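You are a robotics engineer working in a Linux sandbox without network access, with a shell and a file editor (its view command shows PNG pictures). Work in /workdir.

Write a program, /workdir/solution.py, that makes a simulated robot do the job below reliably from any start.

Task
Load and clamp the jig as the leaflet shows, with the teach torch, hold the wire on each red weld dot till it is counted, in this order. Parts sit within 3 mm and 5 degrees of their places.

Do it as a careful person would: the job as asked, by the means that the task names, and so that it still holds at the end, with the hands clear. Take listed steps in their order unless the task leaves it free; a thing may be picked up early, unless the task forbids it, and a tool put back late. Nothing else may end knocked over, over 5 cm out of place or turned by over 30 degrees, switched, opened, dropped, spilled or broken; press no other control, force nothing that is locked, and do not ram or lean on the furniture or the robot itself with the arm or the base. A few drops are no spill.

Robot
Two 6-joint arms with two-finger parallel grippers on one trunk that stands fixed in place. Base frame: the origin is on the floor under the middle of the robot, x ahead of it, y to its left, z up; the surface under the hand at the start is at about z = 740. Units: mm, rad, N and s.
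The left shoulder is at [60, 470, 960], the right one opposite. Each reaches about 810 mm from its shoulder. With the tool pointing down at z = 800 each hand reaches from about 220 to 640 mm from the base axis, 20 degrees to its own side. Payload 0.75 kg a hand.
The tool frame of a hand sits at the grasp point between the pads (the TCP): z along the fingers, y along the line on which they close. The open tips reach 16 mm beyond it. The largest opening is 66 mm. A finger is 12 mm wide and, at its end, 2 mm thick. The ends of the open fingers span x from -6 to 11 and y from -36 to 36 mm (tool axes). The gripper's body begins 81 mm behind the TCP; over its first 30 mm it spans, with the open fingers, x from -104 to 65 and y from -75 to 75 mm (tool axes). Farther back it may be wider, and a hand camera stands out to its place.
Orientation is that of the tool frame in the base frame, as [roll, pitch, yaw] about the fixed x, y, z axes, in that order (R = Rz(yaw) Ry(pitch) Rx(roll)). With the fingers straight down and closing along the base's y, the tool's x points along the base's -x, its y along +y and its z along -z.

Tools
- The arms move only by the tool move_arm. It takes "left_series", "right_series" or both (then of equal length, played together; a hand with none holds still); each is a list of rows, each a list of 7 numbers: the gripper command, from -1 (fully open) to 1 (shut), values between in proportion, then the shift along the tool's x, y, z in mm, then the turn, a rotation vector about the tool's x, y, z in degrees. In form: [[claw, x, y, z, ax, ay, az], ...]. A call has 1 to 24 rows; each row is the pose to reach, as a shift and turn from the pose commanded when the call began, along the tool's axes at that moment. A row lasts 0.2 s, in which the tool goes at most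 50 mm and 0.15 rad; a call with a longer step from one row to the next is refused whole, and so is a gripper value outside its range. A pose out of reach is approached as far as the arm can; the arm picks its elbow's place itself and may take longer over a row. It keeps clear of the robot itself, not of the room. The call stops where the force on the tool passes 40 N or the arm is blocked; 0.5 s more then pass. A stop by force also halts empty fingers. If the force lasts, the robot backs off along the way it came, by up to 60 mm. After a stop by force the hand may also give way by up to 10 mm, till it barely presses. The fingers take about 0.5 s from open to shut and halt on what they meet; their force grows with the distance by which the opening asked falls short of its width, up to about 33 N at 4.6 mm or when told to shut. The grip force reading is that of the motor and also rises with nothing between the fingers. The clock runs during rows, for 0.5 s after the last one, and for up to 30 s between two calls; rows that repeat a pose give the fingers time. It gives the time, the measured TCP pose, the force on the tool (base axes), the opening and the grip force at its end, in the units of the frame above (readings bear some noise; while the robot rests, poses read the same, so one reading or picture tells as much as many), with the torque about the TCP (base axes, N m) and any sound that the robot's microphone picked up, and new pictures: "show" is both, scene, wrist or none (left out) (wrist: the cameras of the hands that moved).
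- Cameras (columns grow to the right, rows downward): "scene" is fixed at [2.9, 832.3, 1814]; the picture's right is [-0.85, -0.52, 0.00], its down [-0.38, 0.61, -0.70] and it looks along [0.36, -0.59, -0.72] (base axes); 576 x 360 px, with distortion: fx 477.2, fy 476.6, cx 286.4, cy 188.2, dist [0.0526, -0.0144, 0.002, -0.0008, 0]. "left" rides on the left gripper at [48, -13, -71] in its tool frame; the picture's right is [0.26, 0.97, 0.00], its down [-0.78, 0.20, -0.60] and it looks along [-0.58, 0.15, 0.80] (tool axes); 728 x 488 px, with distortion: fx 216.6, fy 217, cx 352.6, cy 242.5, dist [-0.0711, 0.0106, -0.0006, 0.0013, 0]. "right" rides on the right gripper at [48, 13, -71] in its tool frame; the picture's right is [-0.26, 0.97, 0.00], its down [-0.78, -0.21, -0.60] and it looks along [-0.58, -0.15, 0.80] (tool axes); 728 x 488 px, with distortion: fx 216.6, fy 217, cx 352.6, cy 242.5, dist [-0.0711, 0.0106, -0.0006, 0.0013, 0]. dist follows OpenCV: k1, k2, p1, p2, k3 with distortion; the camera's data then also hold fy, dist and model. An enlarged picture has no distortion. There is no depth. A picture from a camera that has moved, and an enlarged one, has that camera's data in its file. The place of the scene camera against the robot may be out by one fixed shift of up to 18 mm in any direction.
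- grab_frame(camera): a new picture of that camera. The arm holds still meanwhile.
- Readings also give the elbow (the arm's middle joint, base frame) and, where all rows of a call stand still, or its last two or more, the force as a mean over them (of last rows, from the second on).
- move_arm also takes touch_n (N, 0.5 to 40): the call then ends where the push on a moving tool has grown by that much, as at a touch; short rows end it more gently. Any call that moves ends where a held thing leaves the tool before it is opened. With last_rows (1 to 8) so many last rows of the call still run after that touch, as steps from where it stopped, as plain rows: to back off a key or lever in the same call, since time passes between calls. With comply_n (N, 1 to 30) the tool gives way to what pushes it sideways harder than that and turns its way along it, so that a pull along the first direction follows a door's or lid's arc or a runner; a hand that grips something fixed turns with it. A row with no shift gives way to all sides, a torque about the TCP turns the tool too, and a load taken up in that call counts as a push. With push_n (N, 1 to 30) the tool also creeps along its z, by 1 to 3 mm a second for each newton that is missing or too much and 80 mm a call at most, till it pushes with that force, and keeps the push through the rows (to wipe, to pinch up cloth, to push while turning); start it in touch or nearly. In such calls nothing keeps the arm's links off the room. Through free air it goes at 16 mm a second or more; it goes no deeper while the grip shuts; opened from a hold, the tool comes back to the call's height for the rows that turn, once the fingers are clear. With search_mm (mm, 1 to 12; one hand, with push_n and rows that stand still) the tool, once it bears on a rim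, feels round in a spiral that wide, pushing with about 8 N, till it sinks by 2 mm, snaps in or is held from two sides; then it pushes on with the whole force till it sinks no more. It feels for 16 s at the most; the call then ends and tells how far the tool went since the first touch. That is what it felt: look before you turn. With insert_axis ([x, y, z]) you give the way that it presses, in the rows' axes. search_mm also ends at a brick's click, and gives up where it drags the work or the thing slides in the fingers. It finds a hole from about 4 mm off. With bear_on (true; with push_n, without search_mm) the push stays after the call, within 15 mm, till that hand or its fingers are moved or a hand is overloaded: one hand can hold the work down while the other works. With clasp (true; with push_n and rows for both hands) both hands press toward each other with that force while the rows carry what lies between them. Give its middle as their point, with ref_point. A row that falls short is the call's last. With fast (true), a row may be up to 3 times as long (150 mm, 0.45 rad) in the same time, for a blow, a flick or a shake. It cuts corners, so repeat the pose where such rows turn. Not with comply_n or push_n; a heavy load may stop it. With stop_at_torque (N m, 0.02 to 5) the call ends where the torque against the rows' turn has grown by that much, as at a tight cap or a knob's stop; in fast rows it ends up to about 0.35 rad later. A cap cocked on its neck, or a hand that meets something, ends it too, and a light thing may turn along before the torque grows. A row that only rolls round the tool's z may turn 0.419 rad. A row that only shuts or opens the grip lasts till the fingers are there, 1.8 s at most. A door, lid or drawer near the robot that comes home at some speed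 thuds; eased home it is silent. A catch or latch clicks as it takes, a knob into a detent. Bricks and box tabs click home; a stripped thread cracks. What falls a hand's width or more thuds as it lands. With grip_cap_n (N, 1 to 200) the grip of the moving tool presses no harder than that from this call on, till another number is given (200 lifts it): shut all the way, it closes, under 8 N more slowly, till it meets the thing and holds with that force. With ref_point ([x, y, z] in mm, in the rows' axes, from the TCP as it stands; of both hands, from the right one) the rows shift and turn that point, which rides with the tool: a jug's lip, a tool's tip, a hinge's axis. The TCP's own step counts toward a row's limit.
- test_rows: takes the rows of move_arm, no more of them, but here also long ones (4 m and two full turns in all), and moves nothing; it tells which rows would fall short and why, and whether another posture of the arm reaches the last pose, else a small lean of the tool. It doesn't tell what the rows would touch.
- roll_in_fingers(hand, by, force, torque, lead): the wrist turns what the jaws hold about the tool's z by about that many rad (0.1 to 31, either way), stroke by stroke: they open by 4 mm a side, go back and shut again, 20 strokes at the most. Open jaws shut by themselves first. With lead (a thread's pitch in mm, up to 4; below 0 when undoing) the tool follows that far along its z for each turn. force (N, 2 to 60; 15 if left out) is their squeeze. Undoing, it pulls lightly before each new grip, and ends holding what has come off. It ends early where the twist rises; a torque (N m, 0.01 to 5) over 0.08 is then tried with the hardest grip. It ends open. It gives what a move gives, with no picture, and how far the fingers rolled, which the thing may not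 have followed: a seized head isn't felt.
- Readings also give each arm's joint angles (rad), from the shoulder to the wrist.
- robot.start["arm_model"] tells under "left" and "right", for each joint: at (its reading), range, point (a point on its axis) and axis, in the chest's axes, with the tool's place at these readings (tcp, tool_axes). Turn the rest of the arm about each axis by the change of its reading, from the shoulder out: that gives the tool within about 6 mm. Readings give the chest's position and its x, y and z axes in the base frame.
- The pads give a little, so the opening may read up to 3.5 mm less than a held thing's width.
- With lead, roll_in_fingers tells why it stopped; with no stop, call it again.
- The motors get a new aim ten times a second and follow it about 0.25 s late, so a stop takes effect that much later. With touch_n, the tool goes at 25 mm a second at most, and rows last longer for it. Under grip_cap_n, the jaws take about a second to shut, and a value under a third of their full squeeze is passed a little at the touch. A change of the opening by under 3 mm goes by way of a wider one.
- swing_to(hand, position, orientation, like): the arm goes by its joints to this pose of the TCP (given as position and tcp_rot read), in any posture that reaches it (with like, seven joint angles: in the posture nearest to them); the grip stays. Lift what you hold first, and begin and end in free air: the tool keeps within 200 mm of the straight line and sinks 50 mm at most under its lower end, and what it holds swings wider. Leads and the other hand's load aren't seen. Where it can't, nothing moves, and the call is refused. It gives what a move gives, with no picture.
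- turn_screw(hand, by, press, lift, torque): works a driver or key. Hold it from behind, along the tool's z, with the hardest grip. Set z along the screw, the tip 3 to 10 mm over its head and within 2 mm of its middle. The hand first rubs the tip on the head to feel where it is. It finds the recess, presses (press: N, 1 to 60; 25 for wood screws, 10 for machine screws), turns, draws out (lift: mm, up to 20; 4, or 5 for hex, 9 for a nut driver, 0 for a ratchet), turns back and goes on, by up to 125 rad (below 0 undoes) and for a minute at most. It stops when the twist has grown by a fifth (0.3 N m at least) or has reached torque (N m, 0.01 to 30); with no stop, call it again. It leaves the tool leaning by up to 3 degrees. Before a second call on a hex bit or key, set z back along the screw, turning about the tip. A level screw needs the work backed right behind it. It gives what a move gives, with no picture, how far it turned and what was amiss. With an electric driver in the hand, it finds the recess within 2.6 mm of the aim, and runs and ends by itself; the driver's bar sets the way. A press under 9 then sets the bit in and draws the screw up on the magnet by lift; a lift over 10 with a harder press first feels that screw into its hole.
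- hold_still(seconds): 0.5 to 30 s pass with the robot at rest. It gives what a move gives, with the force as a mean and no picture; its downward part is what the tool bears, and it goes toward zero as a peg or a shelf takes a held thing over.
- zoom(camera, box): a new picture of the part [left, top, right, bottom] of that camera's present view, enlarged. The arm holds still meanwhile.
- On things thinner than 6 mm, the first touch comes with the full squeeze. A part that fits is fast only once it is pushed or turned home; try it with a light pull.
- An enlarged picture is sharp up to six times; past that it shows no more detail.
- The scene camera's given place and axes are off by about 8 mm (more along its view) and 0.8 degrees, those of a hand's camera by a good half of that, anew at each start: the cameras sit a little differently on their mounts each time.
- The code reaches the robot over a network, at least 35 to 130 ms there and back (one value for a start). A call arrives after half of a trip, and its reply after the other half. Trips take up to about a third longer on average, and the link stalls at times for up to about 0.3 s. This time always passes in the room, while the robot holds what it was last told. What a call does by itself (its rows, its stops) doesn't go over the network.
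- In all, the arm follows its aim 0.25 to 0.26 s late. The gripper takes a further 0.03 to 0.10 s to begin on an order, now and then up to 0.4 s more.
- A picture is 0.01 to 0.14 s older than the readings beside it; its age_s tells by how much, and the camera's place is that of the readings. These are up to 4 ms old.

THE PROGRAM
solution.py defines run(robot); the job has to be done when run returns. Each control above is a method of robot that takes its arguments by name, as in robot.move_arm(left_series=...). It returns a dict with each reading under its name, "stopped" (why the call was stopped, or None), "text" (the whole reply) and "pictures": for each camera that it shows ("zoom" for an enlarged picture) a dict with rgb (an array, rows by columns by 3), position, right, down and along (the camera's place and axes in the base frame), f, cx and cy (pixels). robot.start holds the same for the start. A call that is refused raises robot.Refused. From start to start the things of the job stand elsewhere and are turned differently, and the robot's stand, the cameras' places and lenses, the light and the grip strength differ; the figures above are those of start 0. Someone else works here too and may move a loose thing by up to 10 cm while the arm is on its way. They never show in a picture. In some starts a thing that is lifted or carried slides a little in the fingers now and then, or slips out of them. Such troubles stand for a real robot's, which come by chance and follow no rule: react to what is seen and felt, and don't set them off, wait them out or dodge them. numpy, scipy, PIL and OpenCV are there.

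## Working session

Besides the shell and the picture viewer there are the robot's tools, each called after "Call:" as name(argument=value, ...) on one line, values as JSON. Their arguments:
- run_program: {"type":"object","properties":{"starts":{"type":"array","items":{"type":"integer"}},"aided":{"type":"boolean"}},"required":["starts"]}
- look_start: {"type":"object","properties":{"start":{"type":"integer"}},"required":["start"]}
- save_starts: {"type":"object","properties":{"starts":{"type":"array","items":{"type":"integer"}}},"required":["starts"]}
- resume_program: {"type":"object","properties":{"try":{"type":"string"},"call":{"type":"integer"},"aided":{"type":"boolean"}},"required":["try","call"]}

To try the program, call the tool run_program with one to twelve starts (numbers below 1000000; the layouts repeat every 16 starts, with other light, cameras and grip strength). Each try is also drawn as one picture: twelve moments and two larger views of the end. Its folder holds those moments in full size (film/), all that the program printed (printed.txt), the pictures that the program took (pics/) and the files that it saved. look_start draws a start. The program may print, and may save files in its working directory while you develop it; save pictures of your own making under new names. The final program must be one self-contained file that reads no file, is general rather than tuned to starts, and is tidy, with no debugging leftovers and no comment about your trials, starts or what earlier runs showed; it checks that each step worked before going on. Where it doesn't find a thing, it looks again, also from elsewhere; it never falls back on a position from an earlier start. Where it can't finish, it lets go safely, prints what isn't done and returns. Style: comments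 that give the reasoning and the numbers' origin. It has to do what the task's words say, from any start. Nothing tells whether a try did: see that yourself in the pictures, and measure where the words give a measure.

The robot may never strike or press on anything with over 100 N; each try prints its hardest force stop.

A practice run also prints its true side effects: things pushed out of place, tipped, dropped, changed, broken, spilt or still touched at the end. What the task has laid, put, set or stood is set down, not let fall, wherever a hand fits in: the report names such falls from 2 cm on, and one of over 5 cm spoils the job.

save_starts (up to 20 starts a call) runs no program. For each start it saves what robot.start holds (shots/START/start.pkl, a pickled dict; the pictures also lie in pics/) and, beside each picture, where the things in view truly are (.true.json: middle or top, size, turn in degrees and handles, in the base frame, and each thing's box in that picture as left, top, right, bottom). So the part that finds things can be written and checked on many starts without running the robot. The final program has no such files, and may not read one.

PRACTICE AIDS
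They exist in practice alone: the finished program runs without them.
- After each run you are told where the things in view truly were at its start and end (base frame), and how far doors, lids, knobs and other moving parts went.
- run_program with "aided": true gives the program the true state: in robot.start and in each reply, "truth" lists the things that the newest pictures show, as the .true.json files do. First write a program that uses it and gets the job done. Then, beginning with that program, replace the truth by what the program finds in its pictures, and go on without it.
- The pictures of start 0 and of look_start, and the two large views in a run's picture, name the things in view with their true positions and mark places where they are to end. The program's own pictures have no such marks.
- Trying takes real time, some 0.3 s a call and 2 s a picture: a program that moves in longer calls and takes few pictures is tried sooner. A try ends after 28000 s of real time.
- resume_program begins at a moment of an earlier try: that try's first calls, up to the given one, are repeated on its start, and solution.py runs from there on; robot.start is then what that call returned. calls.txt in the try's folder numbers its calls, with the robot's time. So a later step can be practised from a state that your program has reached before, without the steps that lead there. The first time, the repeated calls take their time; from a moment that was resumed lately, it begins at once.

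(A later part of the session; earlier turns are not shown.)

```bash
cd /workdir && cat src/p3_vision.py
```

```text
# ------------------------------------------------------------------ pictures

def sample(image, pixels):
    pixels = pixels.astype(np.float32)
    return cv2.remap(image, pixels[..., 0], pixels[..., 1], cv2.INTER_LINEAR,
                     borderMode=cv2.BORDER_REPLICATE)


class View:
    """A picture, its camera's pose, and the solids of the hand that stand in its way."""

    def __init__(self, picture):
        self.rgb = np.asarray(picture['rgb'], np.float32)
        self.size = np.array(self.rgb.shape[1::-1])
        self.focal = np.array([picture['f'], picture.get('fy', picture['f'])])
        self.middle = np.array([picture['cx'], picture['cy']]) - 0.5  # given from the pixel's corner
        self.dist = np.array(picture.get('dist', np.zeros(5)), float)
        self.pose = shift(*picture['position'])
        axes = np.array([picture['right'], picture['down'], picture['along']]).T
        self.pose[:3, :3] = Rotation.from_matrix(axes).as_matrix()
        self.hand = []

    @property
    def eye(self):
        return self.pose[:3, 3]

    def project(self, points):
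        seen = carry(inverse(self.pose), points)
        x, y = (np.clip(seen[..., k] / np.maximum(seen[..., 2], 1e-3), -9, 9) for k in (0, 1))
        k1, k2, p1, p2, k3 = self.dist
        r2 = x * x + y * y
        gain = 1 + r2 * (k1 + r2 * (k2 + r2 * k3))
        bent = np.stack([x * gain + 2 * p1 * x * y + p2 * (r2 + 2 * x * x),
                         y * gain + 2 * p2 * x * y + p1 * (r2 + 2 * y * y)], -1)
        return bent * self.focal + self.middle

    def rays(self, pixels):
        flat = ((np.array(pixels, float) - self.middle) / self.focal).reshape(-1, 1, 2)
        flat = cv2.undistortPointsIter(flat, np.eye(3), self.dist, None, None, (3, 40, 1e-7))
        return unit(np.c_[flat[:, 0], np.ones(len(flat))]) @ self.pose[:3, :3].T

    def on_level(self, pixels, z):
        rays = self.rays(pixels)
        return self.eye + rays * ((z - self.eye[2]) / np.minimum(rays[:, 2], -1e-3))[:, None]

    def shows(self, points, solids):
        pixels = self.project(points)
        shown = ((pixels > 3) & (pixels < self.size - 4)).all(1)
        for solid in self.hand + solids:
            shown[shown] = ~solid.hides(points[shown], self.eye)
        return shown

    def contour(self, outline, solids):
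        """The samples that this camera sees as a silhouette or as a ring, about 2 px apart."""
        sight = unit(self.eye - outline[:, 0])
        one, other = (outline[:, 2] * sight).sum(1), (outline[:, 3] * sight).sum(1)
        outline = outline[(one * other < 0) | ((one == other) & (one > 0.15))]
        outline = outline[self.shows(outline[:, 0], solids)]
        cells = (self.project(outline[:, 0]) / 2).astype(int)
        return outline[np.unique(cells, axis=0, return_index=True)[1]]

    def linearise(self, contour, about):
        """Pixels, outward normals, and how the pixels move with a step of the frame `about`."""
        points = contour[:, 0]
        pixels = self.project(points)
        slope = np.stack([self.project(points + e * 0.01) - pixels for e in np.eye(3)], -1) * 100
        normals = unit(np.einsum('nij,nj->ni', slope, contour[:, 1]))[:, ::-1] * (1, -1)
        outward = np.einsum('nij,nj->ni', slope, contour[:, 2] + contour[:, 3])
        flat = (contour[:, 2] == contour[:, 3]).all(1)
        outward[flat] = np.einsum('nij,nj->ni', slope, np.cross(contour[:, 1], contour[:, 2]))[flat]
        normals *= np.sign((normals * outward).sum(1))[:, None]
        axes, arms = about[:3, :3].T, points - about[:3, 3]
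        motion = [arms * 0 + a for a in axes] + [np.radians(np.cross(a, arms)) for a in axes]
        return pixels, normals, slope @ np.stack(motion, -1)


def edge_strength(fall, tones):
    """How strongly a fall of colour, from inside to outside, speaks for an edge of these tones."""
    return np.where(tones.any(-1), np.maximum((fall * tones).sum(-1), 0), length(fall) * 0.7)


def search(view, contour, about, spread):
    """The step of `about` that lays a contour best on edges: a grid over 3 sigma of `spread`."""
    contour = contour[::1 + len(contour) // 160]
    pixels, normals, motion = view.linearise(contour, about)
    root = np.linalg.cholesky(spread)
    _, sizes, ways = np.linalg.svd((motion @ root).reshape(-1, 6) / np.sqrt(len(contour)),
                                   full_matrices=False)
    pitch = 1.2
    while np.prod(2 * np.round(3 * sizes / pitch) + 1) > 6000:
        pitch *= 1.15
    counts = np.round(3 * sizes / pitch).astype(int)
    grid = combinations(*[np.arange(-n, n + 1) * 3 / max(n, 1) for n in counts]).T
    steps = grid @ ways @ root.T
    places = pixels + (steps @ motion.reshape(-1, 6).T).reshape(len(steps), -1, 2)
    smooth, half = cv2.GaussianBlur(view.rgb, (0, 0), 0.6 * pitch), normals * pitch
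    strength = edge_strength(sample(smooth, places - half) - sample(smooth, places + half),
                             contour[:, 4].astype(np.float32))
    # Saturating, so that many faint edges count for more than a few glaring ones.
    score = (strength / (strength + 25)).mean(1) * (1 - 0.012 * (grid ** 2).sum(1))
    return steps[score.argmax()], score.max(), pitch


class Match:
    """A fitted step, what the picture says of it, and the share of the contour found on edges."""

    def __init__(self, step=np.zeros(6), information=np.zeros((6, 6)), count=0, share=0.0):
        self.step, self.information, self.count, self.share = step, information, count, share


def match(view, outline, own, others, about, spread):
    """Fit an outline to the picture by a step of the frame `about`, of covariance `spread`.

    The solids `own` move with the outline, `others` stay; both may hide parts of it.
    """
    def contour_at(step):
        T = about @ to_pose(step) @ inverse(about)
        seen = view.contour(carry_outline(T, outline), moved(own, T) + others)
        return carry_outline(inverse(T), seen)

    contour = contour_at(np.zeros(6))
    if len(contour) < 10:
        return Match()
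    step, _, pitch = search(view, contour, about, spread)
    prior = np.linalg.inv(spread)
    for k, reach in enumerate([2 + 1.5 * pitch, 2 + pitch, 3, 2.5, 2, 2, 2]):
        if k in (0, 3):
            contour = contour_at(step)
            if len(contour) < 10:
                return Match()
        frame = about @ to_pose(step)
        pixels, normals, motion = view.linearise(carry_outline(frame @ inverse(about), contour), frame)
        across = np.arange(-reach - 1, reach + 1.01, 0.25)
        colours = sample(view.rgb, pixels[:, None] + across[:, None] * normals[:, None])
        strength, across = edge_strength(colours[:, :-6] - colours[:, 6:], contour[:, 4:]), across[3:-3]
        peak = (strength[:, 1:-1] >= strength[:, :-2]) & (strength[:, 1:-1] > strength[:, 2:])
        strength, across = strength[:, 1:-1], across[1:-1]
        best = (strength * peak * np.exp(-(across / reach) ** 2)).argmax(1)
        top = (strength * peak)[np.arange(len(best)), best]
        crest = np.maximum(strength - 0.75 * top[:, None], 1e-9) * (abs(across - across[best, None]) < 1.1)
        miss = crest @ across / crest.sum(1)
        # Grain is about 4 grey levels; a clear edge is good to 0.6 px; far misses are other things.
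        weight = top ** 2 / (top ** 2 + 12 ** 2) / (1 + (miss / (0.3 * reach)) ** 2) ** 2 / 0.6 ** 2
        slope = np.einsum('ni,nij->nj', normals, motion)
        information = slope.T * weight @ slope
        change = np.linalg.solve(information + prior, slope.T * weight @ miss - prior @ step)
        step = to_step(to_pose(step) @ to_pose(change))
    found = (top > 8) & (abs(miss) < 0.9)
    return Match(step, information, found.sum(), found.mean())


def blobs(mask, least):
    _, _, stats, centres = cv2.connectedComponentsWithStats(mask.astype(np.uint8))
    return centres[1:][stats[1:, cv2.CC_STAT_AREA] >= least]


def brass_blobs(view):
    """Brass lacks blue far more than the bench's wood does, and has more green than the red grips."""
    red, green, blue = np.moveaxis(view.rgb, 2, 0)
    return blobs(((green - blue) / (green + blue + 20) > 0.27) & (green > 0.55 * red), 5)


def from_above(view, z, xs, ys):
    """The picture laid on the level z: rows run along x, columns along y."""
    points = combinations(xs, ys, [z]).T
    return sample(view.rgb, view.project(points).reshape(len(xs), len(ys), 2)), points


def jig_guesses(view):
    """Places in the robot's frame at which the picture shows the stops' pattern, best first."""
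    xs, ys = np.arange(100, 900, 2.0), np.arange(-700, 700, 2.0)
    _, green, blue = np.moveaxis(from_above(view, PLATE + 7, xs, ys)[0], 2, 0)
    pattern = np.zeros((101, 161), np.float32)
    for stop in STOPS:
        (i, j), (k, l) = np.round([stop.low[:2] / 2, stop.high[:2] / 2]).astype(int) + (50, 80)
        pattern[i:k + 1, j:l + 1] = 1
    score = cv2.matchTemplate((green - blue) / (green + blue + 20),
                              cv2.GaussianBlur(pattern, (0, 0), 1.5), cv2.TM_CCOEFF_NORMED)
    return [shift(xs[i + 50], ys[j + 80]) for i, j in peaks(score, 15, 0.15)[:3]]


def peaks(score, apart, least):
    """The cells of a map's local maxima, highest first."""
    highest = cv2.dilate(score, np.ones((2 * apart + 1,) * 2, np.uint8))
    cells = np.argwhere((score == highest) & (score > least))
    return cells[np.argsort(-score[tuple(cells.T)])]


def align_with_stops(view):
    """Correct a camera's pose that is degrees off: each two blobs vote for a turn onto two stops."""
    stops, pixels = np.array([stop.points.mean(0) for stop in STOPS]), brass_blobs(view)
    if len(pixels) < 8:
        return False
    seen, known, ranges = view.rays(pixels), unit(stops - view.eye), length(stops - view.eye)
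    pairs = np.argwhere(seen @ known.T > np.cos(np.radians(10)))
    if len(pairs) < 8:
        return False
    drawn = pairs[np.random.default_rng(0).integers(len(pairs), size=(2, 60000))]
    a, b = seen[drawn[..., 0]], known[drawn[..., 1]]
    alike = np.flatnonzero(abs(length(a[0] - a[1]) - length(b[0] - b[1])) < 0.08 * length(b[0] - b[1]))

    def axes(rays):
        middle, across = unit(rays[0] + rays[1]), unit(rays[0] - rays[1])
        return np.stack([middle, across, np.cross(middle, across)], -1)[alike[:3000]]

    cosines = seen @ axes(a) @ axes(b).transpose(0, 2, 1) @ known.T
    misses = np.sqrt(np.maximum(2 - 2 * cosines.max(1), 0)) * ranges
    best = np.maximum(1 - misses / 8, 0).sum(1).argmax()
    hit = misses[best] < 7
    if hit.sum() < 8:
        return False
    before, pixels = view.pose, pixels[cosines[best].argmax(0)[hit]]

    def residuals(step):
        view.pose = before @ to_pose(step)
        return np.r_[(view.project(stops[hit]) - pixels).ravel(), step[:3] / 10]

    residuals(least_squares(residuals, np.zeros(6), loss='soft_l1', x_scale=[5] * 3 + [1] * 3).x)
    return True


def sigmas(*values):
    return np.diag(np.square(values, dtype=float))


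def locate_camera(view, others, spread):
    """Fit a camera to the jig. Gives the match, its step now being the camera's own, or None."""
    before = view.pose
    for rough in (False, True):
        view.pose = before
        # A grid search is sure up to about a degree; beyond that the blobs come first.
        if align_with_stops(view) if rough else spread.diagonal()[3:].max() < 1:
            fit = match(view, JIG_OUTLINE, FIXED, others, view.pose,
                        sigmas(3, 3, 3, 0.6, 0.6, 0.4) if rough else spread)
            if fit.share > 0.6 and fit.count > 60:
                view.pose = view.pose @ inverse(to_pose(fit.step))
                fit.step = to_step(inverse(before) @ view.pose)
                return fit
    view.pose = before
    return None


def measure(view, kind, pose, others, about, spread):
    """Fit a thing that is thought to be at a pose. The match's `pose` is where it is seen."""
    fit = match(view, carry_outline(pose, kind.outline), moved(kind.solids, pose), others, about, spread)
    fit.pose = about @ to_pose(fit.step) @ inverse(about) @ pose
    return fit
```

```bash
cd /workdir && cat src/p4_arm.py
```

```text
# ------------------------------------------------------------------ an arm

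class Trouble(Exception):
    """A step that did not work, and what was seen or felt."""


# The links as robot.start['arm_model'] gives them: waist, shoulder, elbow, roll, pitch, roll.
SHOULDERS = {'left': shift(60, 470, 960), 'right': shift(60, -470, 960)}
LINKS = [(shift(), 'z'), (shift(), 'y'), (shift(59.55, 0, 300), 'y'),
         (shift(z=200), 'z'), (shift(z=100), 'y'), (shift(z=199.7), 'z')]
# Rough masses (kg) and their places on links 1 to 5: only the shape of the sag matters.
MASSES = [(0.8, (20, 0, 200)), (0.32, (0, 0, 105)), (0.41, (0, 0, 51)), (0.12, (0, 0, 50)),
          (0.6, (-15, 0, -105))]
# Within the joints' ranges. The shoulder gets no farther than 66 degrees, near a straight elbow
# friction reads as a crash, and near a straight wrist the two rolls spin.
LOWEST = np.array([-120, -60, 33, -150, 16, -171.0])
HIGHEST = np.array([120, 64, 150, 150, 122, 171.0])
# How far each joint rests from its command after moving backward (first row) and forward.
FRICTION = np.array([[0.12, 2.4, 0.6, 0.1, 0.1, 0.0], [-0.1, 0.25, 0.1, -0.1, -0.1, -0.2]])
# What may be wrong in the readings, as standard deviations: the shoulder's pose, the joints' zeros,
# their sag per N m, their gain per radian, the tool's pose, and a rest that holds only nearby.
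ERRORS = np.array([[15, 15, 6, 0.4, 0.4, 0.1], [1, 1.2, 1.2, 2, 1.5, 3.5], [0.01, 0.2, 0.3, 1, 0.8, 2],
                   [0.2, 0.8, 0.4, 0.3, 0.3, 0.1], [1, 1, 1, 0.3, 0.3, 0.3],
                   [0.5, 0.5, 0.5, 0.12, 0.12, 0.1]])


def link_poses(q):
    turns = [link @ turn(axis, q[..., k]) for k, (link, axis) in enumerate(LINKS)]
    return list(itertools.accumulate(turns, np.matmul))


def joint_angles(T):
    """The inverse of link_poses, elbow up. Out of reach, the arm points toward the pose."""
    wrist = T[..., :3, 3] - 199.7 * T[..., :3, 2]
    upper, crank = np.hypot(59.55, 300), np.degrees(np.arctan2(59.55, 300))
    bend = np.arccos(np.clip((length(wrist) ** 2 - upper ** 2 - 300 ** 2) / (600 * upper), -1,
                             np.cos(np.radians(LOWEST[2] - 7 - crank))))
    waist, elbow = heading(wrist), np.degrees(bend) + crank
    shoulder = tilt(unit(wrist)) - crank - np.degrees(np.arctan2(np.sin(bend), upper / 300 + np.cos(bend)))
    rest = turn('y', -shoulder - elbow) @ turn('z', -waist) @ T
    return np.stack([waist, shoulder, elbow, heading(rest[..., 2]), tilt(rest[..., 2]),
                     heading(rest[..., 2, :2] * (-1, 1))], -1)


def within_range(q):
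    return ((q >= LOWEST) & (q <= HIGHEST)).all(-1)


def subdivide(corners, pace=1.0):
    """Joint angles, one set a row, along straight legs: about 30 mm or 7 degrees a row."""
    path = []
    for a, b in zip(corners, corners[1:]):
        n = int(np.max(abs(b - a) / (3.5, 3, 4, 7, 6, 7)) / pace) + 1
        path += [a + (b - a) * k / n for k in range(1, n + 1)]
    return path


class Arm:
    """One arm, moved by its joints in the jig's frame and calibrated by a Kalman filter."""

    def __init__(self, robot, name):
        self.robot, self.name = robot, name
        self.shoulder = SHOULDERS[name]  # in the jig's frame, once the jig is found
        self.errors, self.spread = np.zeros(ERRORS.size), sigmas(*ERRORS.ravel())
        self.held, self.grip = None, None  # the thing in the hand, and the tool's pose in its frame
        self.read(robot.start)
        self.opening = self.gap
        self.aim, self.goal = self.q, self.q  # the command, and where it was to bring the joints
        self.lag = FRICTION.copy()
        self.mount = self.find_mount(View(robot.start['pictures'][name]))

    def read(self, reply):
        self.reply, self.gap = reply, reply[self.name + '_opening']
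        self.reading = shift(*reply[self.name + '_position'])
        self.reading[:3, :3] = Rotation.from_euler('xyz', reply[self.name + '_tcp_rot']).as_matrix()
        # The pose reads finer than the joints do.
        self.q = joint_angles(inverse(SHOULDERS[self.name]) @ self.reading)

    def find_mount(self, view):
        """The camera's pose on the tool, from where the fingers show in its picture."""
        view.pose = inverse(self.reading) @ view.pose
        fingers = finger_pair(FINGER_END, self.gap)
        outline = outline_of(fingers)
        fit = match(view, outline[outline[:, 0, 2] > -20], fingers, [], view.pose,
                    sigmas(3.5, 3.5, 5, 0.5, 0.5, 0.5))
        return view.pose @ inverse(to_pose(fit.step))

    def joint_errors(self, q, errors):
        _, zero, sag, gain, _, _ = errors.reshape(6, 6)
        links, torques, moment, weight = link_poses(q), np.zeros(q.shape), 0, 0
        for k in range(5, 0, -1):
            mass, place = MASSES[k - 1]
            moment, weight = moment + mass * links[k][..., :3, :] @ (*place, 1), weight + mass
            lever = moment - weight * links[k][..., :3, 3]
            axis = links[k][..., :3, 'xyz'.index(LINKS[k][1])]
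            torques[..., k] = (np.cross(lever, (0, 0, -0.00981)) * axis).sum(-1)
        return zero + sag * torques + gain * np.radians(q - (0, 25, 75, 0, 60, 0))

    def pose_at(self, q, errors=None):
        errors = self.errors if errors is None else errors
        tool = link_poses(q + self.joint_errors(q, errors))[-1]
        return self.shoulder @ to_pose(errors[:6]) @ tool @ to_pose(errors[24:30] + errors[30:])

    def joints_for(self, pose):
        errors = self.errors
        q = joint_angles(inverse(self.shoulder @ to_pose(errors[:6])) @ pose
                         @ inverse(to_pose(errors[24:30] + errors[30:])))
        return q - self.joint_errors(q - errors[6:12], errors)

    @property
    def pose(self):
        return self.pose_at(self.q)

    def place_camera(self, view):
        view.pose = self.pose @ self.mount
        view.hand = moved(finger_pair(FINGER, self.gap) + HAND_BODY[:1], self.pose)

    def calibrate(self, view, others):
        """Give a hand picture its true pose, and learn the arm's errors from it."""
        self.place_camera(view)
        hiding = others + (moved(self.held.kind.solids, self.pose @ inverse(self.grip)) if self.held else [])
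        expected = inverse(view.pose)

        def linearised(errors):
            steps = np.array([to_step(expected @ self.pose_at(self.q, errors + nudge) @ self.mount)
                              for nudge in np.eye(len(errors) + 1, len(errors)) * 0.01])
            return steps[-1], (steps[:-1] - steps[-1]).T * 100

        _, slope = linearised(self.errors)
        fit = locate_camera(view, hiding, slope @ self.spread @ slope.T + sigmas(1, 1, 1, 0.2, 0.2, 0.2))
        if fit:
            # Neighbouring edge samples err alike, so a picture is trusted to 0.2 mm at best.
            noise = inverse(fit.information + sigmas(*[0.02] * 6)) * 3 + sigmas(0.2, 0.2, 0.2, 0.04, 0.04, 0.04)
            errors = self.errors
            for _ in range(3):
                step, slope = linearised(errors)
                gain = self.spread @ slope.T @ inverse(slope @ self.spread @ slope.T + noise)
                errors = self.errors + gain @ (fit.step - step + slope @ (errors - self.errors))
            self.errors, self.spread = errors, self.spread - gain @ slope @ self.spread
            self.spread = (self.spread + self.spread.T) / 2
        self.place_camera(view)
        return fit

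    def forget_nearby(self, travel):
        """The error that holds only nearby fades over some 25 degrees of joint travel."""
        kept = np.r_[np.ones(30), np.full(6, np.exp(-travel / 25))]
        self.errors = self.errors * kept
        self.spread = self.spread * np.outer(kept, kept) + np.diag((1 - kept ** 2) * ERRORS.ravel() ** 2)

    def send(self, aims, **options):
        """Command these joint angles, a row each. False if the robot stopped short."""
        aims = list(aims)
        while aims:
            start, rows = inverse(link_poses(self.aim)[-1]), []
            while aims and len(rows) < 24:
                step = to_step(inverse(link_poses(self.aim)[-1]) @ link_poses(aims[0])[-1])
                parts = int(max(length(step[:3]) / 45, length(step[3:]) / 8)) + 1
                self.aim = aims.pop(0) if parts == 1 else self.aim + (aims[0] - self.aim) / parts
                rows.append([1 - self.opening / 33, *to_step(start @ link_poses(self.aim)[-1])])
                if length(rows[-1][4:]) > 120:  # a rotation vector turns over at 180 degrees
                    break
            before = self.q
            self.read(self.robot.move_arm(**{self.name + '_series': np.array(rows).tolist()},
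                                          **({} if aims else options)))
            self.forget_nearby(length(self.q - before))
            if self.reply['stopped']:
                self.aim = self.goal = self.q  # after a stop the command is the measured pose
                return False
        return True

    def follow(self, path, free=True, **options):
        """Bring the joints along a path, each commanded as far beyond it as friction holds it back."""
        aims, aim, way, before = [], self.aim, np.full(6, -1), self.q
        for q in path:
            moving = abs(q - self.goal) > 0.04
            way = np.where(moving, q > self.goal, way)
            aim = np.where(moving, q - self.lag[way, range(6)], aim)
            self.goal = np.where(moving, q, self.goal)
            aims.append(np.clip(aim, LOWEST - (3, 3, 7, 3, 6, 3), HIGHEST + 3))
        if not self.send(aims + aims[-1:], **options):
            return False
        for k in np.flatnonzero((way >= 0) & free & (abs(self.q - before) > 0.7)):
            lag = self.lag[way[k], k] + 0.7 * (self.q[k] - self.goal[k])
            self.lag[way[k], k] = np.clip(lag, FRICTION[way[k], k] - 1.5, FRICTION[way[k], k] + 1.5)
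        return True

    def line(self, start, end, pace):
        """Joint angles along a straight move of the tool, `pace` mm a row."""
        step = to_step(inverse(start) @ end)
        n = int(max(length(step[:3]), 3 * length(step[3:])) / pace) + 1
        return list(self.joints_for(np.array([start @ to_pose(step * k / n) for k in range(1, n + 1)])))

    def slide(self, pose, pace=12.0, free=True):
        self.goal = self.q
        return self.follow(self.line(self.pose, pose, pace), free)

    def settle(self, pose, points, tolerance, tries=10):
        """Nudge the joints till these points of the tool lie right in plan. They stick and slip
        by a millimetre or two, so it is a matter of trying until the readings are good."""
        target = self.joints_for(pose)
        for _ in range(tries):
            miss = carry(self.pose, points) - carry(pose, points)
            if length(miss[:, :2]).max() < tolerance and abs(miss[:, 2]).max() < 3 * tolerance:
                return True
            self.goal = self.q
            off = abs(target - self.q) > np.array([0.05, 0.2, 0.2, 0.2, 0.15, 0.25]) * tolerance
            self.follow([np.where(off, target, self.q)])
        return False

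    def open(self, opening):
        self.opening = float(np.clip(opening, 0, 66))
        self.send([self.aim] * 2)
```

```bash
cd /workdir && cat src/p5_plan.py src/p6_cell.py
```

```text
# ------------------------------------------------------------------ planning

def hold(along, height, lean):
    """The tool's pose with its fingertips at (along, 0, height), leaning about the closing line."""
    return shift(along, 0, height) @ turn('y', 180 + lean) @ shift(*-FINGER_TIPS)


def holds_of(kind):
    """The ways to hold a kind of part, their costs, and the turns that leave the part the same."""
    offsets = {RAIL: range(-60, 61, 15), PLAIN: (-10, 0, 10), MARKED: (-10, 0, 10)}.get(kind, [0])
    along, lean = combinations(offsets, (-48, -42, -35, -28, -20, -10, 0, 10, 20, 28, 35, 42, 48))
    holds = hold(along, {PIN: 7, BUSH: 5.5}.get(kind, -3), lean)
    spins = turn('z', np.arange(0, 360, 15 if kind in PEGS else 180))
    return holds, (lean / 30) ** 2 + (along / 25) ** 2, spins


def strain(q):
    """What a posture costs: nothing in mid-range, much near the limits, where moves get rough."""
    margins = np.minimum(q - LOWEST, HIGHEST - q)
    cost = 4 * (np.maximum(1 - margins / (20, 6, 25, 30, 20, 15), 0) ** 2).sum(-1)
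    return np.where((margins > (1, 1, 1, 3, 2, 3)).all(-1), cost, np.inf)


def hand_gap(pose, opening, obstacles):
    """The hand's room at a pose. Its body is modelled more roughly than its fingers."""
    return clearance(moved(finger_pair(FINGER, opening), pose), obstacles,
                     clearance(moved(HAND_BODY, pose), obstacles) - 4)


def crowding(pose, opening, obstacles):
    """What the things around cost the hand, there and on its way in along the fingers."""
    gap = np.inf
    for back in (0, 30, 60):
        gap = min(gap, hand_gap(pose @ shift(z=-back), opening, obstacles))
        if gap < 0.5:
            return np.inf
    return 12 / (gap + 1.5) - 12 / 17.5


def free_spots(kind, obstacles):
    """Poses in which a part can be left on the bench, and a cost for each one's lack of room."""
    x, y, yaw = combinations(np.arange(-185, 200, 25), np.arange(-310, 460, 25),
                             [0] if kind in PEGS else np.arange(0, 180, 30))
    spots = shift(x, y, TABLE - kind.low[2]) @ turn('z', yaw)
    column = box(*np.array([kind.low, kind.high]).T[:2], (kind.low[2] + 2, 130), spacing=12)
    obstacles = [solid for solid in obstacles if solid is not BENCH_TOP]
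    gaps = np.array([clearance([there], obstacles, min(25, there.low[0] - BENCH_TOP.low[0]))
                     for there in map(column.moved, spots)])
    return spots[gaps > 9], 30 / gaps[gaps > 9]


class Move:
    """One carry: the arm, the tool's pose at the pick, and the part's pose before and after."""

    def __init__(self, arm, grip, source, target, cost, final):
        self.arm, self.grip, self.source, self.target = arm, grip, source, target
        self.cost, self.final = cost, final


def plan_move(arms, part, target, obstacles):
    """The next carry on a part's way to a target pose (None: anywhere on the bench), or None.

    That is straight there if one arm can do it, else to a spot from which an arm can, else to any
    easy spot. Costs are first those of reach alone; those of crowding, which take long to find,
    are added for the best plan until the best plan has them all.
    """
    holds, awkward, spins = holds_of(part.kind)
    poses = np.array([part.pose, part.pose if target is None else target])

    def reach_costs(pose):
        tools = pose @ spins @ holds[:, None]
        askew = np.where(abs(tools[..., 2, 1]) > 0.2, np.inf, 0)  # the fingers have to close level
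        return [strain(arm.joints_for(tools)) + askew + awkward[:, None] / 2 for arm in arms]

    costs, known = np.array([reach_costs(pose) for pose in poses]), set()

    def cheapest(routes, extra):
        least = costs.min(-1)
        while True:
            legs = least[routes[:, :-1]] + least[routes[:, 1:]]
            totals = legs.min((2, 3)).sum(1) + extra
            best = totals.argmin()
            if np.isinf(totals[best]):
                return None
            grasps = [(at, *way, costs[at][way].argmin()) for k, leg in enumerate(legs[best])
                      for way in [np.unravel_index(leg.argmin(), leg.shape)] for at in routes[best, k:k + 2]]
            for at, a, h, s in set(grasps) - known:
                opening = part.kind.width + (5 if at == 1 else 10)
                costs[at, a, h, s] += crowding(poses[at] @ spins[s] @ holds[h], opening, obstacles)
                least[at, a, h] = costs[at, a, h].min()
            if known.issuperset(grasps):
                (_, a, h, s), (at, _, _, t) = grasps[:2]
                return Move(arms[a], holds[h], part.pose @ spins[s], poses[at] @ spins[t], totals[best], at == 1)
            known.update(grasps)

    direct = None if target is None else cheapest(np.array([[0, 1]]), 0)
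    if direct and direct.cost < 7:  # a second carry is reckoned at 7
        return direct
    spots, cramped = free_spots(part.kind, obstacles)
    poses, costs = np.r_[poses, spots], np.r_[costs, [reach_costs(spot) for spot in spots]]
    routes = combinations([0], np.arange(len(spots)) + 2, [1]).T.astype(int)
    cramped = cramped + length(spots[:, :3, 3] - part.place) / 400
    staged = None if target is None else cheapest(routes, cramped + 5)
    plans = [plan for plan in (direct, staged) if plan]
    return min(plans, key=lambda plan: plan.cost) if plans else cheapest(routes[:, :2], cramped + 30)


# ------------------------------------------------------------------ the robot at the bench

PARKED = {'left': np.array([-80.0, -15, 115, 0, 80, 0]), 'right': np.array([80.0, -15, 115, 0, 80, 0])}
FOREARM = box((-30, 30), (-35, 35), (-200, 100), spacing=25)  # in the frame of the forearm's roll


class Cell:
    """The two arms, and what is known of the things on the bench."""

    def __init__(self, robot):
        self.robot = robot
        self.arms = [Arm(robot, name) for name in SHOULDERS]
        self.levers = [Thing(LEVER, lever_pose(quadrant, LEVER_OPEN)) for quadrant in QUADRANTS]
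        self.torch = Thing(TORCH, TORCH_AT_REST)
        self.parts = []
        self.scene = View(robot.start['pictures']['scene'])

    def loose(self, *but):
        but += tuple(arm.held for arm in self.arms)
        return [solid for thing in self.levers + [self.torch] + self.parts if thing not in but
                for solid in thing.solids]

    def obstacles(self, *but):
        return FIXED + self.loose(*but)

    def enlarge(self, camera, view, points):
        """A new picture, from where `view` was taken, that these points fill."""
        pixels = view.project(points)
        scale = np.clip((np.ptp(pixels, axis=0) / view.size).max(), 1 / 6, 0.9)
        half = view.size * scale / 2
        middle = np.clip((pixels.min(0) + pixels.max(0)) / 2, half, view.size - half)
        reply = self.robot.zoom(camera=camera, box=np.r_[middle - half, middle + half].astype(int).tolist())
        close = View(reply['pictures']['zoom'])
        close.pose, close.hand = view.pose, view.hand
        return close

    def find_jig(self):
        """Draw the arms out of the scene camera's way, and put everything into the jig's frame."""
        for arm in self.arms:
            arm.follow(subdivide([arm.q, np.r_[arm.q[0], PARKED[arm.name][1:]], PARKED[arm.name]]))
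        for _ in range(3):
            self.scene = View(self.robot.grab_frame(camera='scene')['pictures']['scene'])
            given = self.scene.pose
            for jig in jig_guesses(self.scene):
                self.scene.pose = inverse(jig) @ given
                close = self.enlarge('scene', self.scene, box((-170, 170), (-260, 200), (TABLE, 800)).points)
                if locate_camera(close, self.loose(), sigmas(10, 10, 12, 0.8, 0.8, 0.8)):
                    self.scene.pose = close.pose
                    for arm in self.arms:
                        arm.shoulder = inverse(jig) @ arm.shoulder
                    return
        raise Trouble('the scene camera does not show the jig')

    def route(self, arm, goal):
        """The lowest way over the bench that leaves 18 mm of room, else the roomiest."""
        obstacles = self.obstacles()
        body = hand_solids(arm.opening) + (moved(arm.held.kind.solids, inverse(arm.grip)) if arm.held else [])

        def room(path):
            path = np.array(path)
            return min(clearance(moved(body, pose) + [FOREARM.moved(arm.shoulder @ forearm)], obstacles)
                       for pose, forearm in zip(arm.pose_at(path), link_poses(path)[3]))

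        def climb(q, height):
            pose = arm.pose_at(q)
            rise = max(0, height - min(solid.low[2] for solid in moved(body, pose)))
            inward = unit(arm.shoulder[:2, 3] - pose[:2, 3])
            tops = [np.clip(arm.joints_for(shift(*way * rise, rise) @ pose), LOWEST, HIGHEST)
                    for way in (inward * 0.15, -pose[:2, 2], inward)]
            return max(tops, key=lambda top: min(8, room(subdivide([q, top]))))

        routes = []
        for height in (825, 865, 900, 960, 1040):  # over pins, clamps, the torch and the leaflet
            tops = [climb(arm.q, height), climb(goal, height)]
            routes.append((room(subdivide(tops, 0.7)), -height, [*tops, goal]))
            if routes[-1][0] >= 18:
                break
        gap, _, corners = max(routes)
        if gap < 3:
            raise Trouble('there is no free way for the %s arm' % arm.name)
        return corners

    def travel(self, arm, goal):
        """Go to these joint angles. Only one arm is over the bench at a time."""
        if goal is not PARKED[arm.name]:
            self.park(*[other for other in self.arms if other is not arm])
        goal = np.clip(goal, LOWEST, HIGHEST)
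        # In a stretched arm friction alone can read as 40 N and stop the call: go on more slowly.
        for pace in (1, 0.5, 0.3, 0.3):
            if arm.follow(subdivide([arm.q] + self.route(arm, goal), pace)):
                return
        raise Trouble('the %s arm is stopped on its way: %s' % (arm.name, arm.reply['stopped']))

    def park(self, *arms):
        for arm in arms:
            if abs(arm.q - PARKED[arm.name]).max() > 6:
                self.travel(arm, PARKED[arm.name])

    def look(self, arm):
        arm.send([arm.aim], show='wrist')
        view = View(arm.reply['pictures'][arm.name])
        view.fit = arm.calibrate(view, self.loose())
        return view
```

```bash
cd /workdir && cat dev/lib.py dev/harness.py dev/truth.py dev/exp1.py dev/exp1_run.py dev/exp2_run.py dev/lg; cat /tmp/t3.py; cat dev/layouts.py
```

```text
import glob,pickle,json,sys,time,os
for _f in sorted(glob.glob('/workdir/src/p*.py')): exec(compile(open(_f).read(),_f,'exec'))
np.set_printoptions(suppress=True,linewidth=200,precision=2)
sys.path.insert(0,'/workdir')
from sheet import sheet
def load(f):
    d=json.load(open(f[:-4]+'.json')); d['rgb']=cv2.imread(f)[...,::-1]; return View(d)
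def draw(view,items,box=None,k=1):
    im=np.ascontiguousarray(view.rgb[...,::-1].astype(np.uint8))
    if box is None: box=(0,0,*view.size)
    im=cv2.resize(im[box[1]:box[3],box[0]:box[2]],None,fx=k,fy=k,interpolation=cv2.INTER_CUBIC)
    for pts,col in items:
        for u in (view.project(pts)-box[:2]+.5)*k:
            if 0<=u[0]<im.shape[1] and 0<=u[1]<im.shape[0]: im[int(u[1]),int(u[0])]=col
    return im
exec(open('/workdir/dev/truth.py').read())
def dumps(d):
    out=[]
    with open(f'/workdir/runs/{d}/dump.pkl','rb') as f:
        while True:
            try: x=pickle.load(f)
            except Exception: break
            if x['view']:
                v=View.__new__(View); v.__dict__.update(x['view']); v.rgb=v.rgb.astype(np.float32); v.hand=moved(finger_pair(FINGER,x['gap'])+HAND_BODY[:1],x['tool']) if 'tool' in x else []; x['view']=v
            out.append(x)
    return out
KN={k.name:k for k in (RAIL,PLAIN,MARKED,PIN,BUSH,LEVER,TORCH)}
def show(d,box=None,k=1):
    v=d['view']; th=[Thing(KN[n],p) for n,p in d['things']]; so=FIXED+sum([t.solids for t in th],[]); items=[]
    if d.get('kind'): t=Thing(KN[d['kind']],d['pose']); so=so+t.solids; items.append((v.contour(carry_outline(t.pose,t.kind.outline),so)[:,0],(255,0,255)))
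    items.append((v.contour(JIG_OUTLINE,so)[:,0],(0,255,0)))
    for t in th: items.append((v.contour(carry_outline(t.pose,t.kind.outline),so)[:,0],(255,255,0)))
    im=draw(v,[i for i in items if len(i[0])],box,k); cv2.putText(im,'%d %s'%(d['n'],d['tag']),(3,im.shape[0]-5),0,.5,(0,255,255)); return im
def plotj(C,Q,f='/workdir/v/a.png',sc=(45,18,45,45,45,45),W=1300):
    im=np.full((780,W,3),255,np.uint8)
    for k in range(6):
        for A,col in((C,(200,0,0)),(Q,(0,0,200))):
            y=65+130*k-(A[:,k]-np.median(Q[:,k]))*sc[k]
            pts=np.c_[np.arange(len(y))*(W-10)/len(y)+5,y].astype(np.int32); cv2.polylines(im,[pts],False,col,1)
            for p in pts: cv2.circle(im,tuple(map(int,p)),2,col,-1)
    cv2.imwrite(f,im)

# ---- development harness
import pickle, time, traceback
np.set_printoptions(suppress=True,linewidth=220,precision=2)
_LOG=open('log.txt','w'); _T0=time.time(); DUMP=[]; STATE={'truth':[], 'n':0}
def log(*a): print('[%d %d]'%(STATE['n'],time.time()-_T0),*a,file=_LOG,flush=True)
class Spy:
    def __init__(s,r):
        s._r=r; s.start=r.start; s.Refused=r.Refused; STATE['truth']=r.start.get('truth',[])
    def __getattr__(s,n):
        f=getattr(s._r,n)
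        def call(**kw):
            rep=f(**kw); STATE['n']+=1
            if rep.get('truth'): STATE['truth']=rep['truth']
            extra=[l for l in rep['text'].split('\n') if l and not l.startswith(('left_','right_','chest','time','truth'))] if n not in('zoom','grab_frame') else []
            extra=[l for l in extra if 'pics/' not in l and 'joints allow' not in l]
            if rep['stopped'] or extra: log('  !!',n,rep['stopped'],' | '.join(extra)[:400])
            return rep
        return call
def dump(tag,view=None,**kw):
    if view is not None: view=copy.copy(view); view.rgb=view.rgb.astype(np.uint8); view={k:v for k,v in view.__dict__.items() if k not in('hand','fit')}
    with open('dump.pkl','ab') as f: pickle.dump(dict(tag=tag,view=view,n=STATE['n'],truth=STATE['truth'],J=STATE.get('J'),**kw),f)
KINDS={'long frame rail':RAIL,'marked cross tube':MARKED,'plain cross tube':PLAIN,'locating pin':PIN,'weld bush':BUSH}
def true_pose(t,J):
    k=KINDS[t['name']]; c=np.array(t['centre'],float)-(J[0],J[1],0); c[2]=np.mean(t['foot_top_z']) if t['tilt']<2 else c[2]
    if k in BARS: return shift(*c)@turn('z',t['yaw'])
    return shift(*c)@turn('z',t['yaw'])@turn('y',t['tilt'])@shift(z=-(k.low[2]+k.high[2])/2)
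def true_parts(T,J): return [Thing(KINDS[t['name']],true_pose(t,J)) for t in T if t['name'] in KINDS]
def tp(part,near):
    c=[p for p in true_parts(STATE['truth'],STATE['J']) if p.kind is part.kind]
    if not c: return near
    P=min(c,key=lambda p:length(p.place-near[:3,3])).pose; sp=holds_of(part.kind)[2] if part.kind in BARS else turn('z',np.arange(360))
    return max(P@sp,key=lambda T:np.trace(T[:3,:3].T@near[:3,:3]))
def LK(c,a,tag,part=None,pose=None):
    p0=a.pose; v=c.look(a); dump(tag,v,tool=a.pose,gap=a.gap,kind=part.kind.name if part else None,pose=pose,side=a.name,things=[(t.kind.name,t.pose) for t in c.parts+c.levers+[c.torch] if t is not part])
    log('look',tag,a.name,(round(v.fit.share,2),v.fit.count) if v.fit else None,'corr',(a.pose-p0)[:3,3],to_step(a.pose@inverse(p0))[3:],'gap',a.gap,'F',a.reply[a.name+'_contact_force'],a.reply[a.name+'_grasp_force']); return v
def err(A,B): return np.r_[(A-B)[:3,3],to_step(A@inverse(B))[3:]]
def setup(robot):
    robot=Spy(robot); J=np.array([t for t in STATE['truth'] if t['name']=='small weld jig'][0]['centre']); STATE['J']=J
    c=Cell(robot); c.parts=true_parts(STATE['truth'],J); c.find_jig(); log('jig',SHOULDERS['left'][:3,3]-c.arms[0].shoulder[:3,3]-J)
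    for a in c.arms:
        az=heading(-a.shoulder[:3,3]); d=length(a.shoulder[:2,3])
        for r,z,roll in((min(d-40,520),980,0),(min(d-20,560),900,60)):
            lean=np.clip(np.degrees(np.arctan2(d-r,z-756))-5,0,35)
            c.travel(a,a.joints_for(a.shoulder@turn('z',az)@shift(r,0,z-960)@turn('y',180-lean)@turn('z',roll))); LK(c,a,'cal')
    return c
def inhand(c,a,tag):
    part=a.held; v=LK(c,a,tag,part,a.pose@inverse(a.grip)); P=a.pose@inverse(a.grip)
    f=measure(v,part.kind,P,c.obstacles(),a.pose@shift(*FINGER_TIPS),sigmas(2,.4,2,2,3,1)); T=tp(part,P)
    log('   inhand belief-truth',err(P,T),'seen-truth',err(f.pose,T),round(f.share,2),f.count); return f,T
def pick(c,m,part):
    a=m.arm; a.opening=min(66,part.kind.width+16); G=m.source@m.grip
    c.travel(a,a.joints_for(G@shift(z=-50))); v=LK(c,a,'before',part,m.source)
    f=measure(v,part.kind,m.source,c.obstacles(part),shift(*part.place),sigmas(3,3,1,.3,.3,3)); log('   seen-truth',err(f.pose,m.source),round(f.share,2),f.count,'hover err',err(a.pose,G@shift(z=-50)))
    if f.share>.5: G=f.pose@m.grip
    a.slide(G@shift(z=-22)); log('   pre',err(a.pose,G@shift(z=-22))); a.settle(G@shift(z=-22),[FINGER_TIPS],1.5); a.slide(G,6); log('   at',err(a.pose,G)); a.settle(G,[FINGER_TIPS],.8); log('   settled',err(a.pose,G),'q',a.q)
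    a.open(0); a.open(0); a.held=part; a.grip=m.grip@inverse(G)@a.pose; a.grip=a.grip@shift(y=inverse(a.grip)[1,3]); log('   shut',a.gap,err(a.pose,G))
    a.slide(shift(z=30)@G,6); log('   lifted',err(a.pose,shift(z=30)@G)); f,T=inhand(c,a,'lifted')
    if f.share>.5: a.grip=inverse(f.pose)@a.pose
def place(c,m,part):
    a=m.arm; k=part.kind; entry={RAIL:14,PLAIN:25,MARKED:25,PIN:36,BUSH:22}[k] if m.final else 0
    G=lambda z: shift(z=z)@m.target@a.grip
    c.travel(a,a.joints_for(G(entry+25))); a.slide(G(entry+8),6); f,T=inhand(c,a,'hover')
    if f.share>.5: a.grip=inverse(f.pose)@a.pose
    pts=carry(inverse(a.grip),[(k.low[0],0,k.low[2]),(k.high[0],0,k.low[2])] if k in BARS else [(0,0,k.low[2])])
    a.slide(G(entry+3),3); n=STATE['n']; ok=a.settle(G(entry+3),pts,.6); log('   settled',ok,STATE['n']-n,err(a.pose,G(entry+3)),'q',a.q)
    if entry:
        a.slide(G(entry-7),2,False); e=err(a.pose,G(entry-7)); log('   entered',e,a.reply[a.name+'_contact_force'])
        if e[2]>3.5:
            inhand(c,a,'blocked')
            a.send([a.aim],push_n=6,search_mm=4,insert_axis=(-a.pose[2,:3]).tolist()); log('   searched',err(a.pose,G(0)),'lag',a.q-a.aim); inhand(c,a,'searched'); a.aim=a.q
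    a.slide(G(-3),4,False); log('   down',err(a.pose,G(0)),a.reply[a.name+'_contact_force']); inhand(c,a,'seated')
    a.open(k.width+10); a.held=None; part.put(m.target); log('   opened',err(a.pose,G(0)))
    a.slide(G(0)@shift(z=-50),8); v=LK(c,a,'after',part,m.target); T=tp(part,m.target); log('   RESULT',k.name,m.final,err(T,m.target)); part.put(T)
def desc(m): 
    g=m.grip@shift(*FINGER_TIPS); return '%s%+.0f%s'%(m.arm.name[0],np.degrees(np.arctan2(-g[0,2],-g[2,2])),'@%.0f'%g[0,3] if abs(g[0,3])>1 else '')
SL=[(RAIL,shift(x,0,768.5)@turn('z',90)) for x in(57.5,-57.5)]+[(k,shift(0,y,768.5)) for k,y in((MARKED,117.5),(PLAIN,0),(MARKED,-117.5))]+[(PIN,shift(0,y,781)) for y in(117.5,0,-117.5)]+[(BUSH,shift(57.5*x,82*y,781)) for x,y in QUADRANTS[::-1]]
def do(c,p,tg):
    for i in range(2):
        m=plan_move(c.arms,p,tg,c.obstacles(p))
        if not m or m.cost>30 and tg is not None: log('NO PLAN',p.kind.name); return
        log('MOVE',p.kind.name,desc(m),p.place,'->',m.target[:3,3]); pick(c,m,p); place(c,m,p)
        if m.final or tg is None: return
def run(robot):
    try:
        c=setup(robot)
        for p in c.parts:
            if p.kind is BUSH and abs(p.place[0])<95 and abs(p.place[1])<155: do(c,p,None)
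        for k,tg in SL:
            cand=[p for p in c.parts if p.kind is k and not p.done]
            if cand: p=min(cand,key=lambda p:length(p.place-tg[:3,3])); do(c,p,tg); p.done=True
        c.park(*c.arms)
    except Exception: log(traceback.format_exc()); print(traceback.format_exc()[-600:])
def joints(robot):
    robot=Spy(robot); c=Cell(robot); R=[]; rng=np.random.default_rng(0)
    for arm in c.arms: arm.follow(subdivide([arm.q, np.r_[arm.q[0], PARKED[arm.name][1:]], PARKED[arm.name]]))
    for a,q0 in ((c.arms[1],[30,40,58,-10,65,-120]),(c.arms[0],[-45,30,85,35,55,60])):
        q0=np.array(q0,float); a.follow(subdivide([a.q,q0]))
        def go(tag,rows): a.send(rows); R.append((a.name,tag,a.aim,a.q,a.reply[a.name+'_joint angles']))
        for tag,d,prof in (('A',[.6,-3.2,1.2,1,1,1.3],(1,1,0,0)),('B',[.6,-3.2,1.2,1,1,1.3],(1,1,.5,.15,0,0)),('C',[-.6,-3.2,-1.2,-1,1,-1.3],(1,1,0,0)),('D',[1,-4,2,2,2,2],(1,1,.66,.33,0,0))):
            for k in range(9):
                q=q0+rng.normal(0,.15,6); go(tag,[q+np.array(d)*p for p in prof])
                if k==6: go('still',[q]*3)
                if k==7:
                    for i in range(3): q=q+[0,.3,0,0,0,0]; go('sh.3',[q]*2)
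                if k==8:
                    for i in range(2): q=q+[0,.8,0,0,0,0]; go('sh.8',[q]*2)
                if k==5:
                    for i in range(2): q=q+[0,1,0,0,-1,0]; go('down1',[q]*2)
        a.goal=a.q; a.follow(subdivide([a.q,PARKED[a.name]]))
    pickle.dump(R,open('j.pkl','wb'))
def ZM(c,a,v,tag,part,pose,pad=8):
    k=part.kind; z=c.enlarge(a.name,v,carry(pose,box(*np.array([k.low-pad,k.high+pad]).T).points))
    dump(tag,z,tool=a.pose,gap=a.gap,kind=k.name,pose=pose,side=a.name,things=[(t.kind.name,t.pose) for t in c.parts+c.levers+[c.torch] if t is not part]); return z
def shapes(robot,which):
    c=setup(robot); L,R=c.arms
    pick_=lambda k,p:min([t for t in c.parts if t.kind is k],key=lambda t:length(t.place[:2]-p))
    todo=[(R,pick_(BUSH,(-135,-127))),(R,pick_(PIN,(-184,-164))),(L,pick_(MARKED,(-179,27)))] if which==0 else [(R,c.levers[1]),(R,c.torch),(L,pick_(RAIL,(0,200)))]
    for a,p in todo:
        n=0
        for az,lean in ((0,0),(60,35),(120,-25),(90,40),(30,25),(180,-20),(270,20),(330,30),(200,30),(150,30)):
            T=shift(*p.place)@turn('z',az+(0 if a is R else -90))@hold(0,0,-lean)@shift(x=-15,z=-65 if p.kind not in(LEVER,TORCH) else -100); q=a.joints_for(T)
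            if np.isinf(strain(q)) or hand_gap(T,66,c.obstacles())<8: continue
            c.travel(a,q); v=LK(c,a,'view',p,p.pose); ZM(c,a,v,'zoom',p,p.pose); n+=1
            if n==4: break
    if which:
        c.park(*c.arms)
        v=View(c.robot.grab_frame(camera='scene')['pictures']['scene']); v.pose=c.scene.pose; dump('scene',v,things=[])
        for roll in (0,90,-45):
            T=shift(-60,-60,900)@turn('z',45)@turn('y',170)@turn('z',roll); R.opening=24; c.travel(R,R.joints_for(T)); LK(c,R,'hand')
            z=c.enlarge('scene',c.scene,carry(R.pose,box((-110,70),(-80,80),(-140,20)).points)); dump('handzoom',z,things=[],hand=R.pose,opening=R.gap)
def run(robot):
    try:
        J=[t for t in robot.start['truth'] if t['name']=='small weld jig'][0]['centre']
        if J[1]==110 or J[1]==-240: joints(robot)
        else: shapes(robot,0 if J[1]==60 else 1)
    except Exception: log(traceback.format_exc()); print(traceback.format_exc()[-600:])
#!/usr/bin/env python3
import re,sys
t=open(f'/workdir/runs/{sys.argv[1]}/log.txt').read()
t=re.sub(r'np\.\w+\(([^)]*)\)',r'\1',t)
t=re.sub(r'\[[-\d. ]+\]',lambda m:'['+' '.join(('%.1f'%float(x)).replace('-0.0','0').replace('.0','').replace('0.','.') if abs(float(x))<.95 else ('%.1f'%float(x)).replace('.0','') for x in m.group()[1:-1].split())+']',t); t=re.sub(r' +',' ',t); t=re.sub(r'^\[(\d+) \d+\]',r'\1',t,flags=re.M)
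print('\n'.join(l for l in t.split('\n') if not re.search(r'None (left|right) joints allow[^|]*$',l)))
import sys; sys.path.insert(0,'/workdir/dev')
from lib import *
from layouts import things
exec(open('/workdir/dev/truth.py').read())
class R: pass
SL=[(RAIL,shift(x,0,768.5)@turn('z',90)) for x in(57.5,-57.5)]+[(k,shift(0,y,768.5)) for k,y in((MARKED,117.5),(PLAIN,0),(MARKED,-117.5))]+[(PIN,shift(0,y,781)) for y in(117.5,0,-117.5)]+[(BUSH,shift(57.5*x,82*y,781)) for x,y in QUADRANTS[::-1]]
for s in map(int,sys.argv[1:]):
    T=things(s); J=np.array([t for t in T if t['name']=='small weld jig'][0]['centre']); J[2]=0
    r=R(); r.start=pickle.load(open(f'/workdir/shots/{s}/start.pkl','rb')); arms=[Arm(r,n) for n in('left','right')]
    for a in arms: a.shoulder=shift(*-J)@a.shoulder
    parts=true_parts(T,J); oth=[Thing(LEVER,lever_pose(q,100)) for q in QUADRANTS]+[Thing(TORCH,TORCH_AT_REST)]
    obs=lambda p:FIXED+sum([t.solids for t in parts+oth if t is not p],[])
    out=[]; t0=time.time()
    def desc(m): 
        g=m.grip@shift(*FINGER_TIPS); return '%s%+.0f%s'%(m.arm.name[0],np.degrees(np.arctan2(-g[0,2],-g[2,2])),'@%.0f'%g[0,3] if abs(g[0,3])>1 else '')
    for p in parts:
        if p.kind is BUSH and abs(p.place[0])<95 and abs(p.place[1])<155:
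            m=plan_move(arms,p,None,obs(p)); out.append('clear:'+(desc(m) if m else 'FAIL')); p.put(m.target if m else shift(-180,-250,762))
    for k,tg in SL:
        c=[p for p in parts if p.kind is k and not p.done]
        if not c: continue
        p=min(c,key=lambda p:length(p.place-tg[:3,3])); txt=''
        for i in range(4):
            m=plan_move(arms,p,tg,obs(p))
            if not m: txt+='FAIL'; break
            txt+=('(%.0f)'%m.cost if i==0 else ',')+desc(m); p.put(m.target)
            if m.final: break
        p.put(tg); p.done=True; out.append(k.name[:2]+txt)
    print(s,' '.join(out),round(time.time()-t0),flush=True)
import json,glob,numpy as np,cv2
def things(s):
    out=[]
    for f in sorted(glob.glob(f'/workdir/shots/{s}/pics/*.true.json')):
        for t in json.load(open(f))['things']:
            if not any(o['name']==t['name'] and o.get('centre')==t.get('centre') for o in out): out.append(t)
    return out
if __name__=='__main__':
    ims=[]
    k=0.36
    for s in range(16):
        im=np.full((int(800*k),int(1300*k),3),255,np.uint8)
        P=lambda x,y:(int((650-y)*k),int((950-x)*k))
        T=things(s); J=[t for t in T if t['name']=='small weld jig'][0]['centre']
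        for sy in(470,-470):
            cv2.circle(im,P(60,sy),int(595*k),(200,200,255),1); cv2.circle(im,P(60,sy),int(690*k),(200,255,200),1)
        txt=[]
        for t in T:
            if 'size' not in t: continue
            c=np.array(t['centre'][:2]); a=np.radians(t['yaw']); R=np.array([[np.cos(a),-np.sin(a)],[np.sin(a),np.cos(a)]])
            pts=[P(*(c+R@(np.array(t['size'][:2])/2*e))) for e in((1,1),(1,-1),(-1,-1),(-1,1))]
            col={'weld bush':(0,140,0),'locating pin':(255,0,0),'marked cross tube':(0,0,255)}.get(t['name'],(0,0,0))
            if t['name'] in('weld bush','locating pin'): cv2.circle(im,P(*c),4,col if t['tilt']<20 else (255,0,255),-1)
            else: cv2.polylines(im,[np.array(pts)],True,col,1)
        cv2.putText(im,str(s)+' n=%d'%sum(t['name'] in('weld bush','locating pin','marked cross tube','plain cross tube','long frame rail') for t in T),(3,14),0,.5,(0,0,0)); cv2.rectangle(im,(0,0),(im.shape[1]-1,im.shape[0]-1),(128,128,128)); ims.append(im)
    cv2.imwrite('/workdir/v/layouts.png',np.vstack([np.hstack(ims[i:i+4]) for i in range(0,16,4)]))
    print(sorted({t['name'] for s in range(16) for t in things(s)}))
    for s in range(16):
        print(s,[ (t['name'],t['centre'],t['yaw'],t['tilt']) for t in things(s) if t.get('tilt',0)>5])
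```

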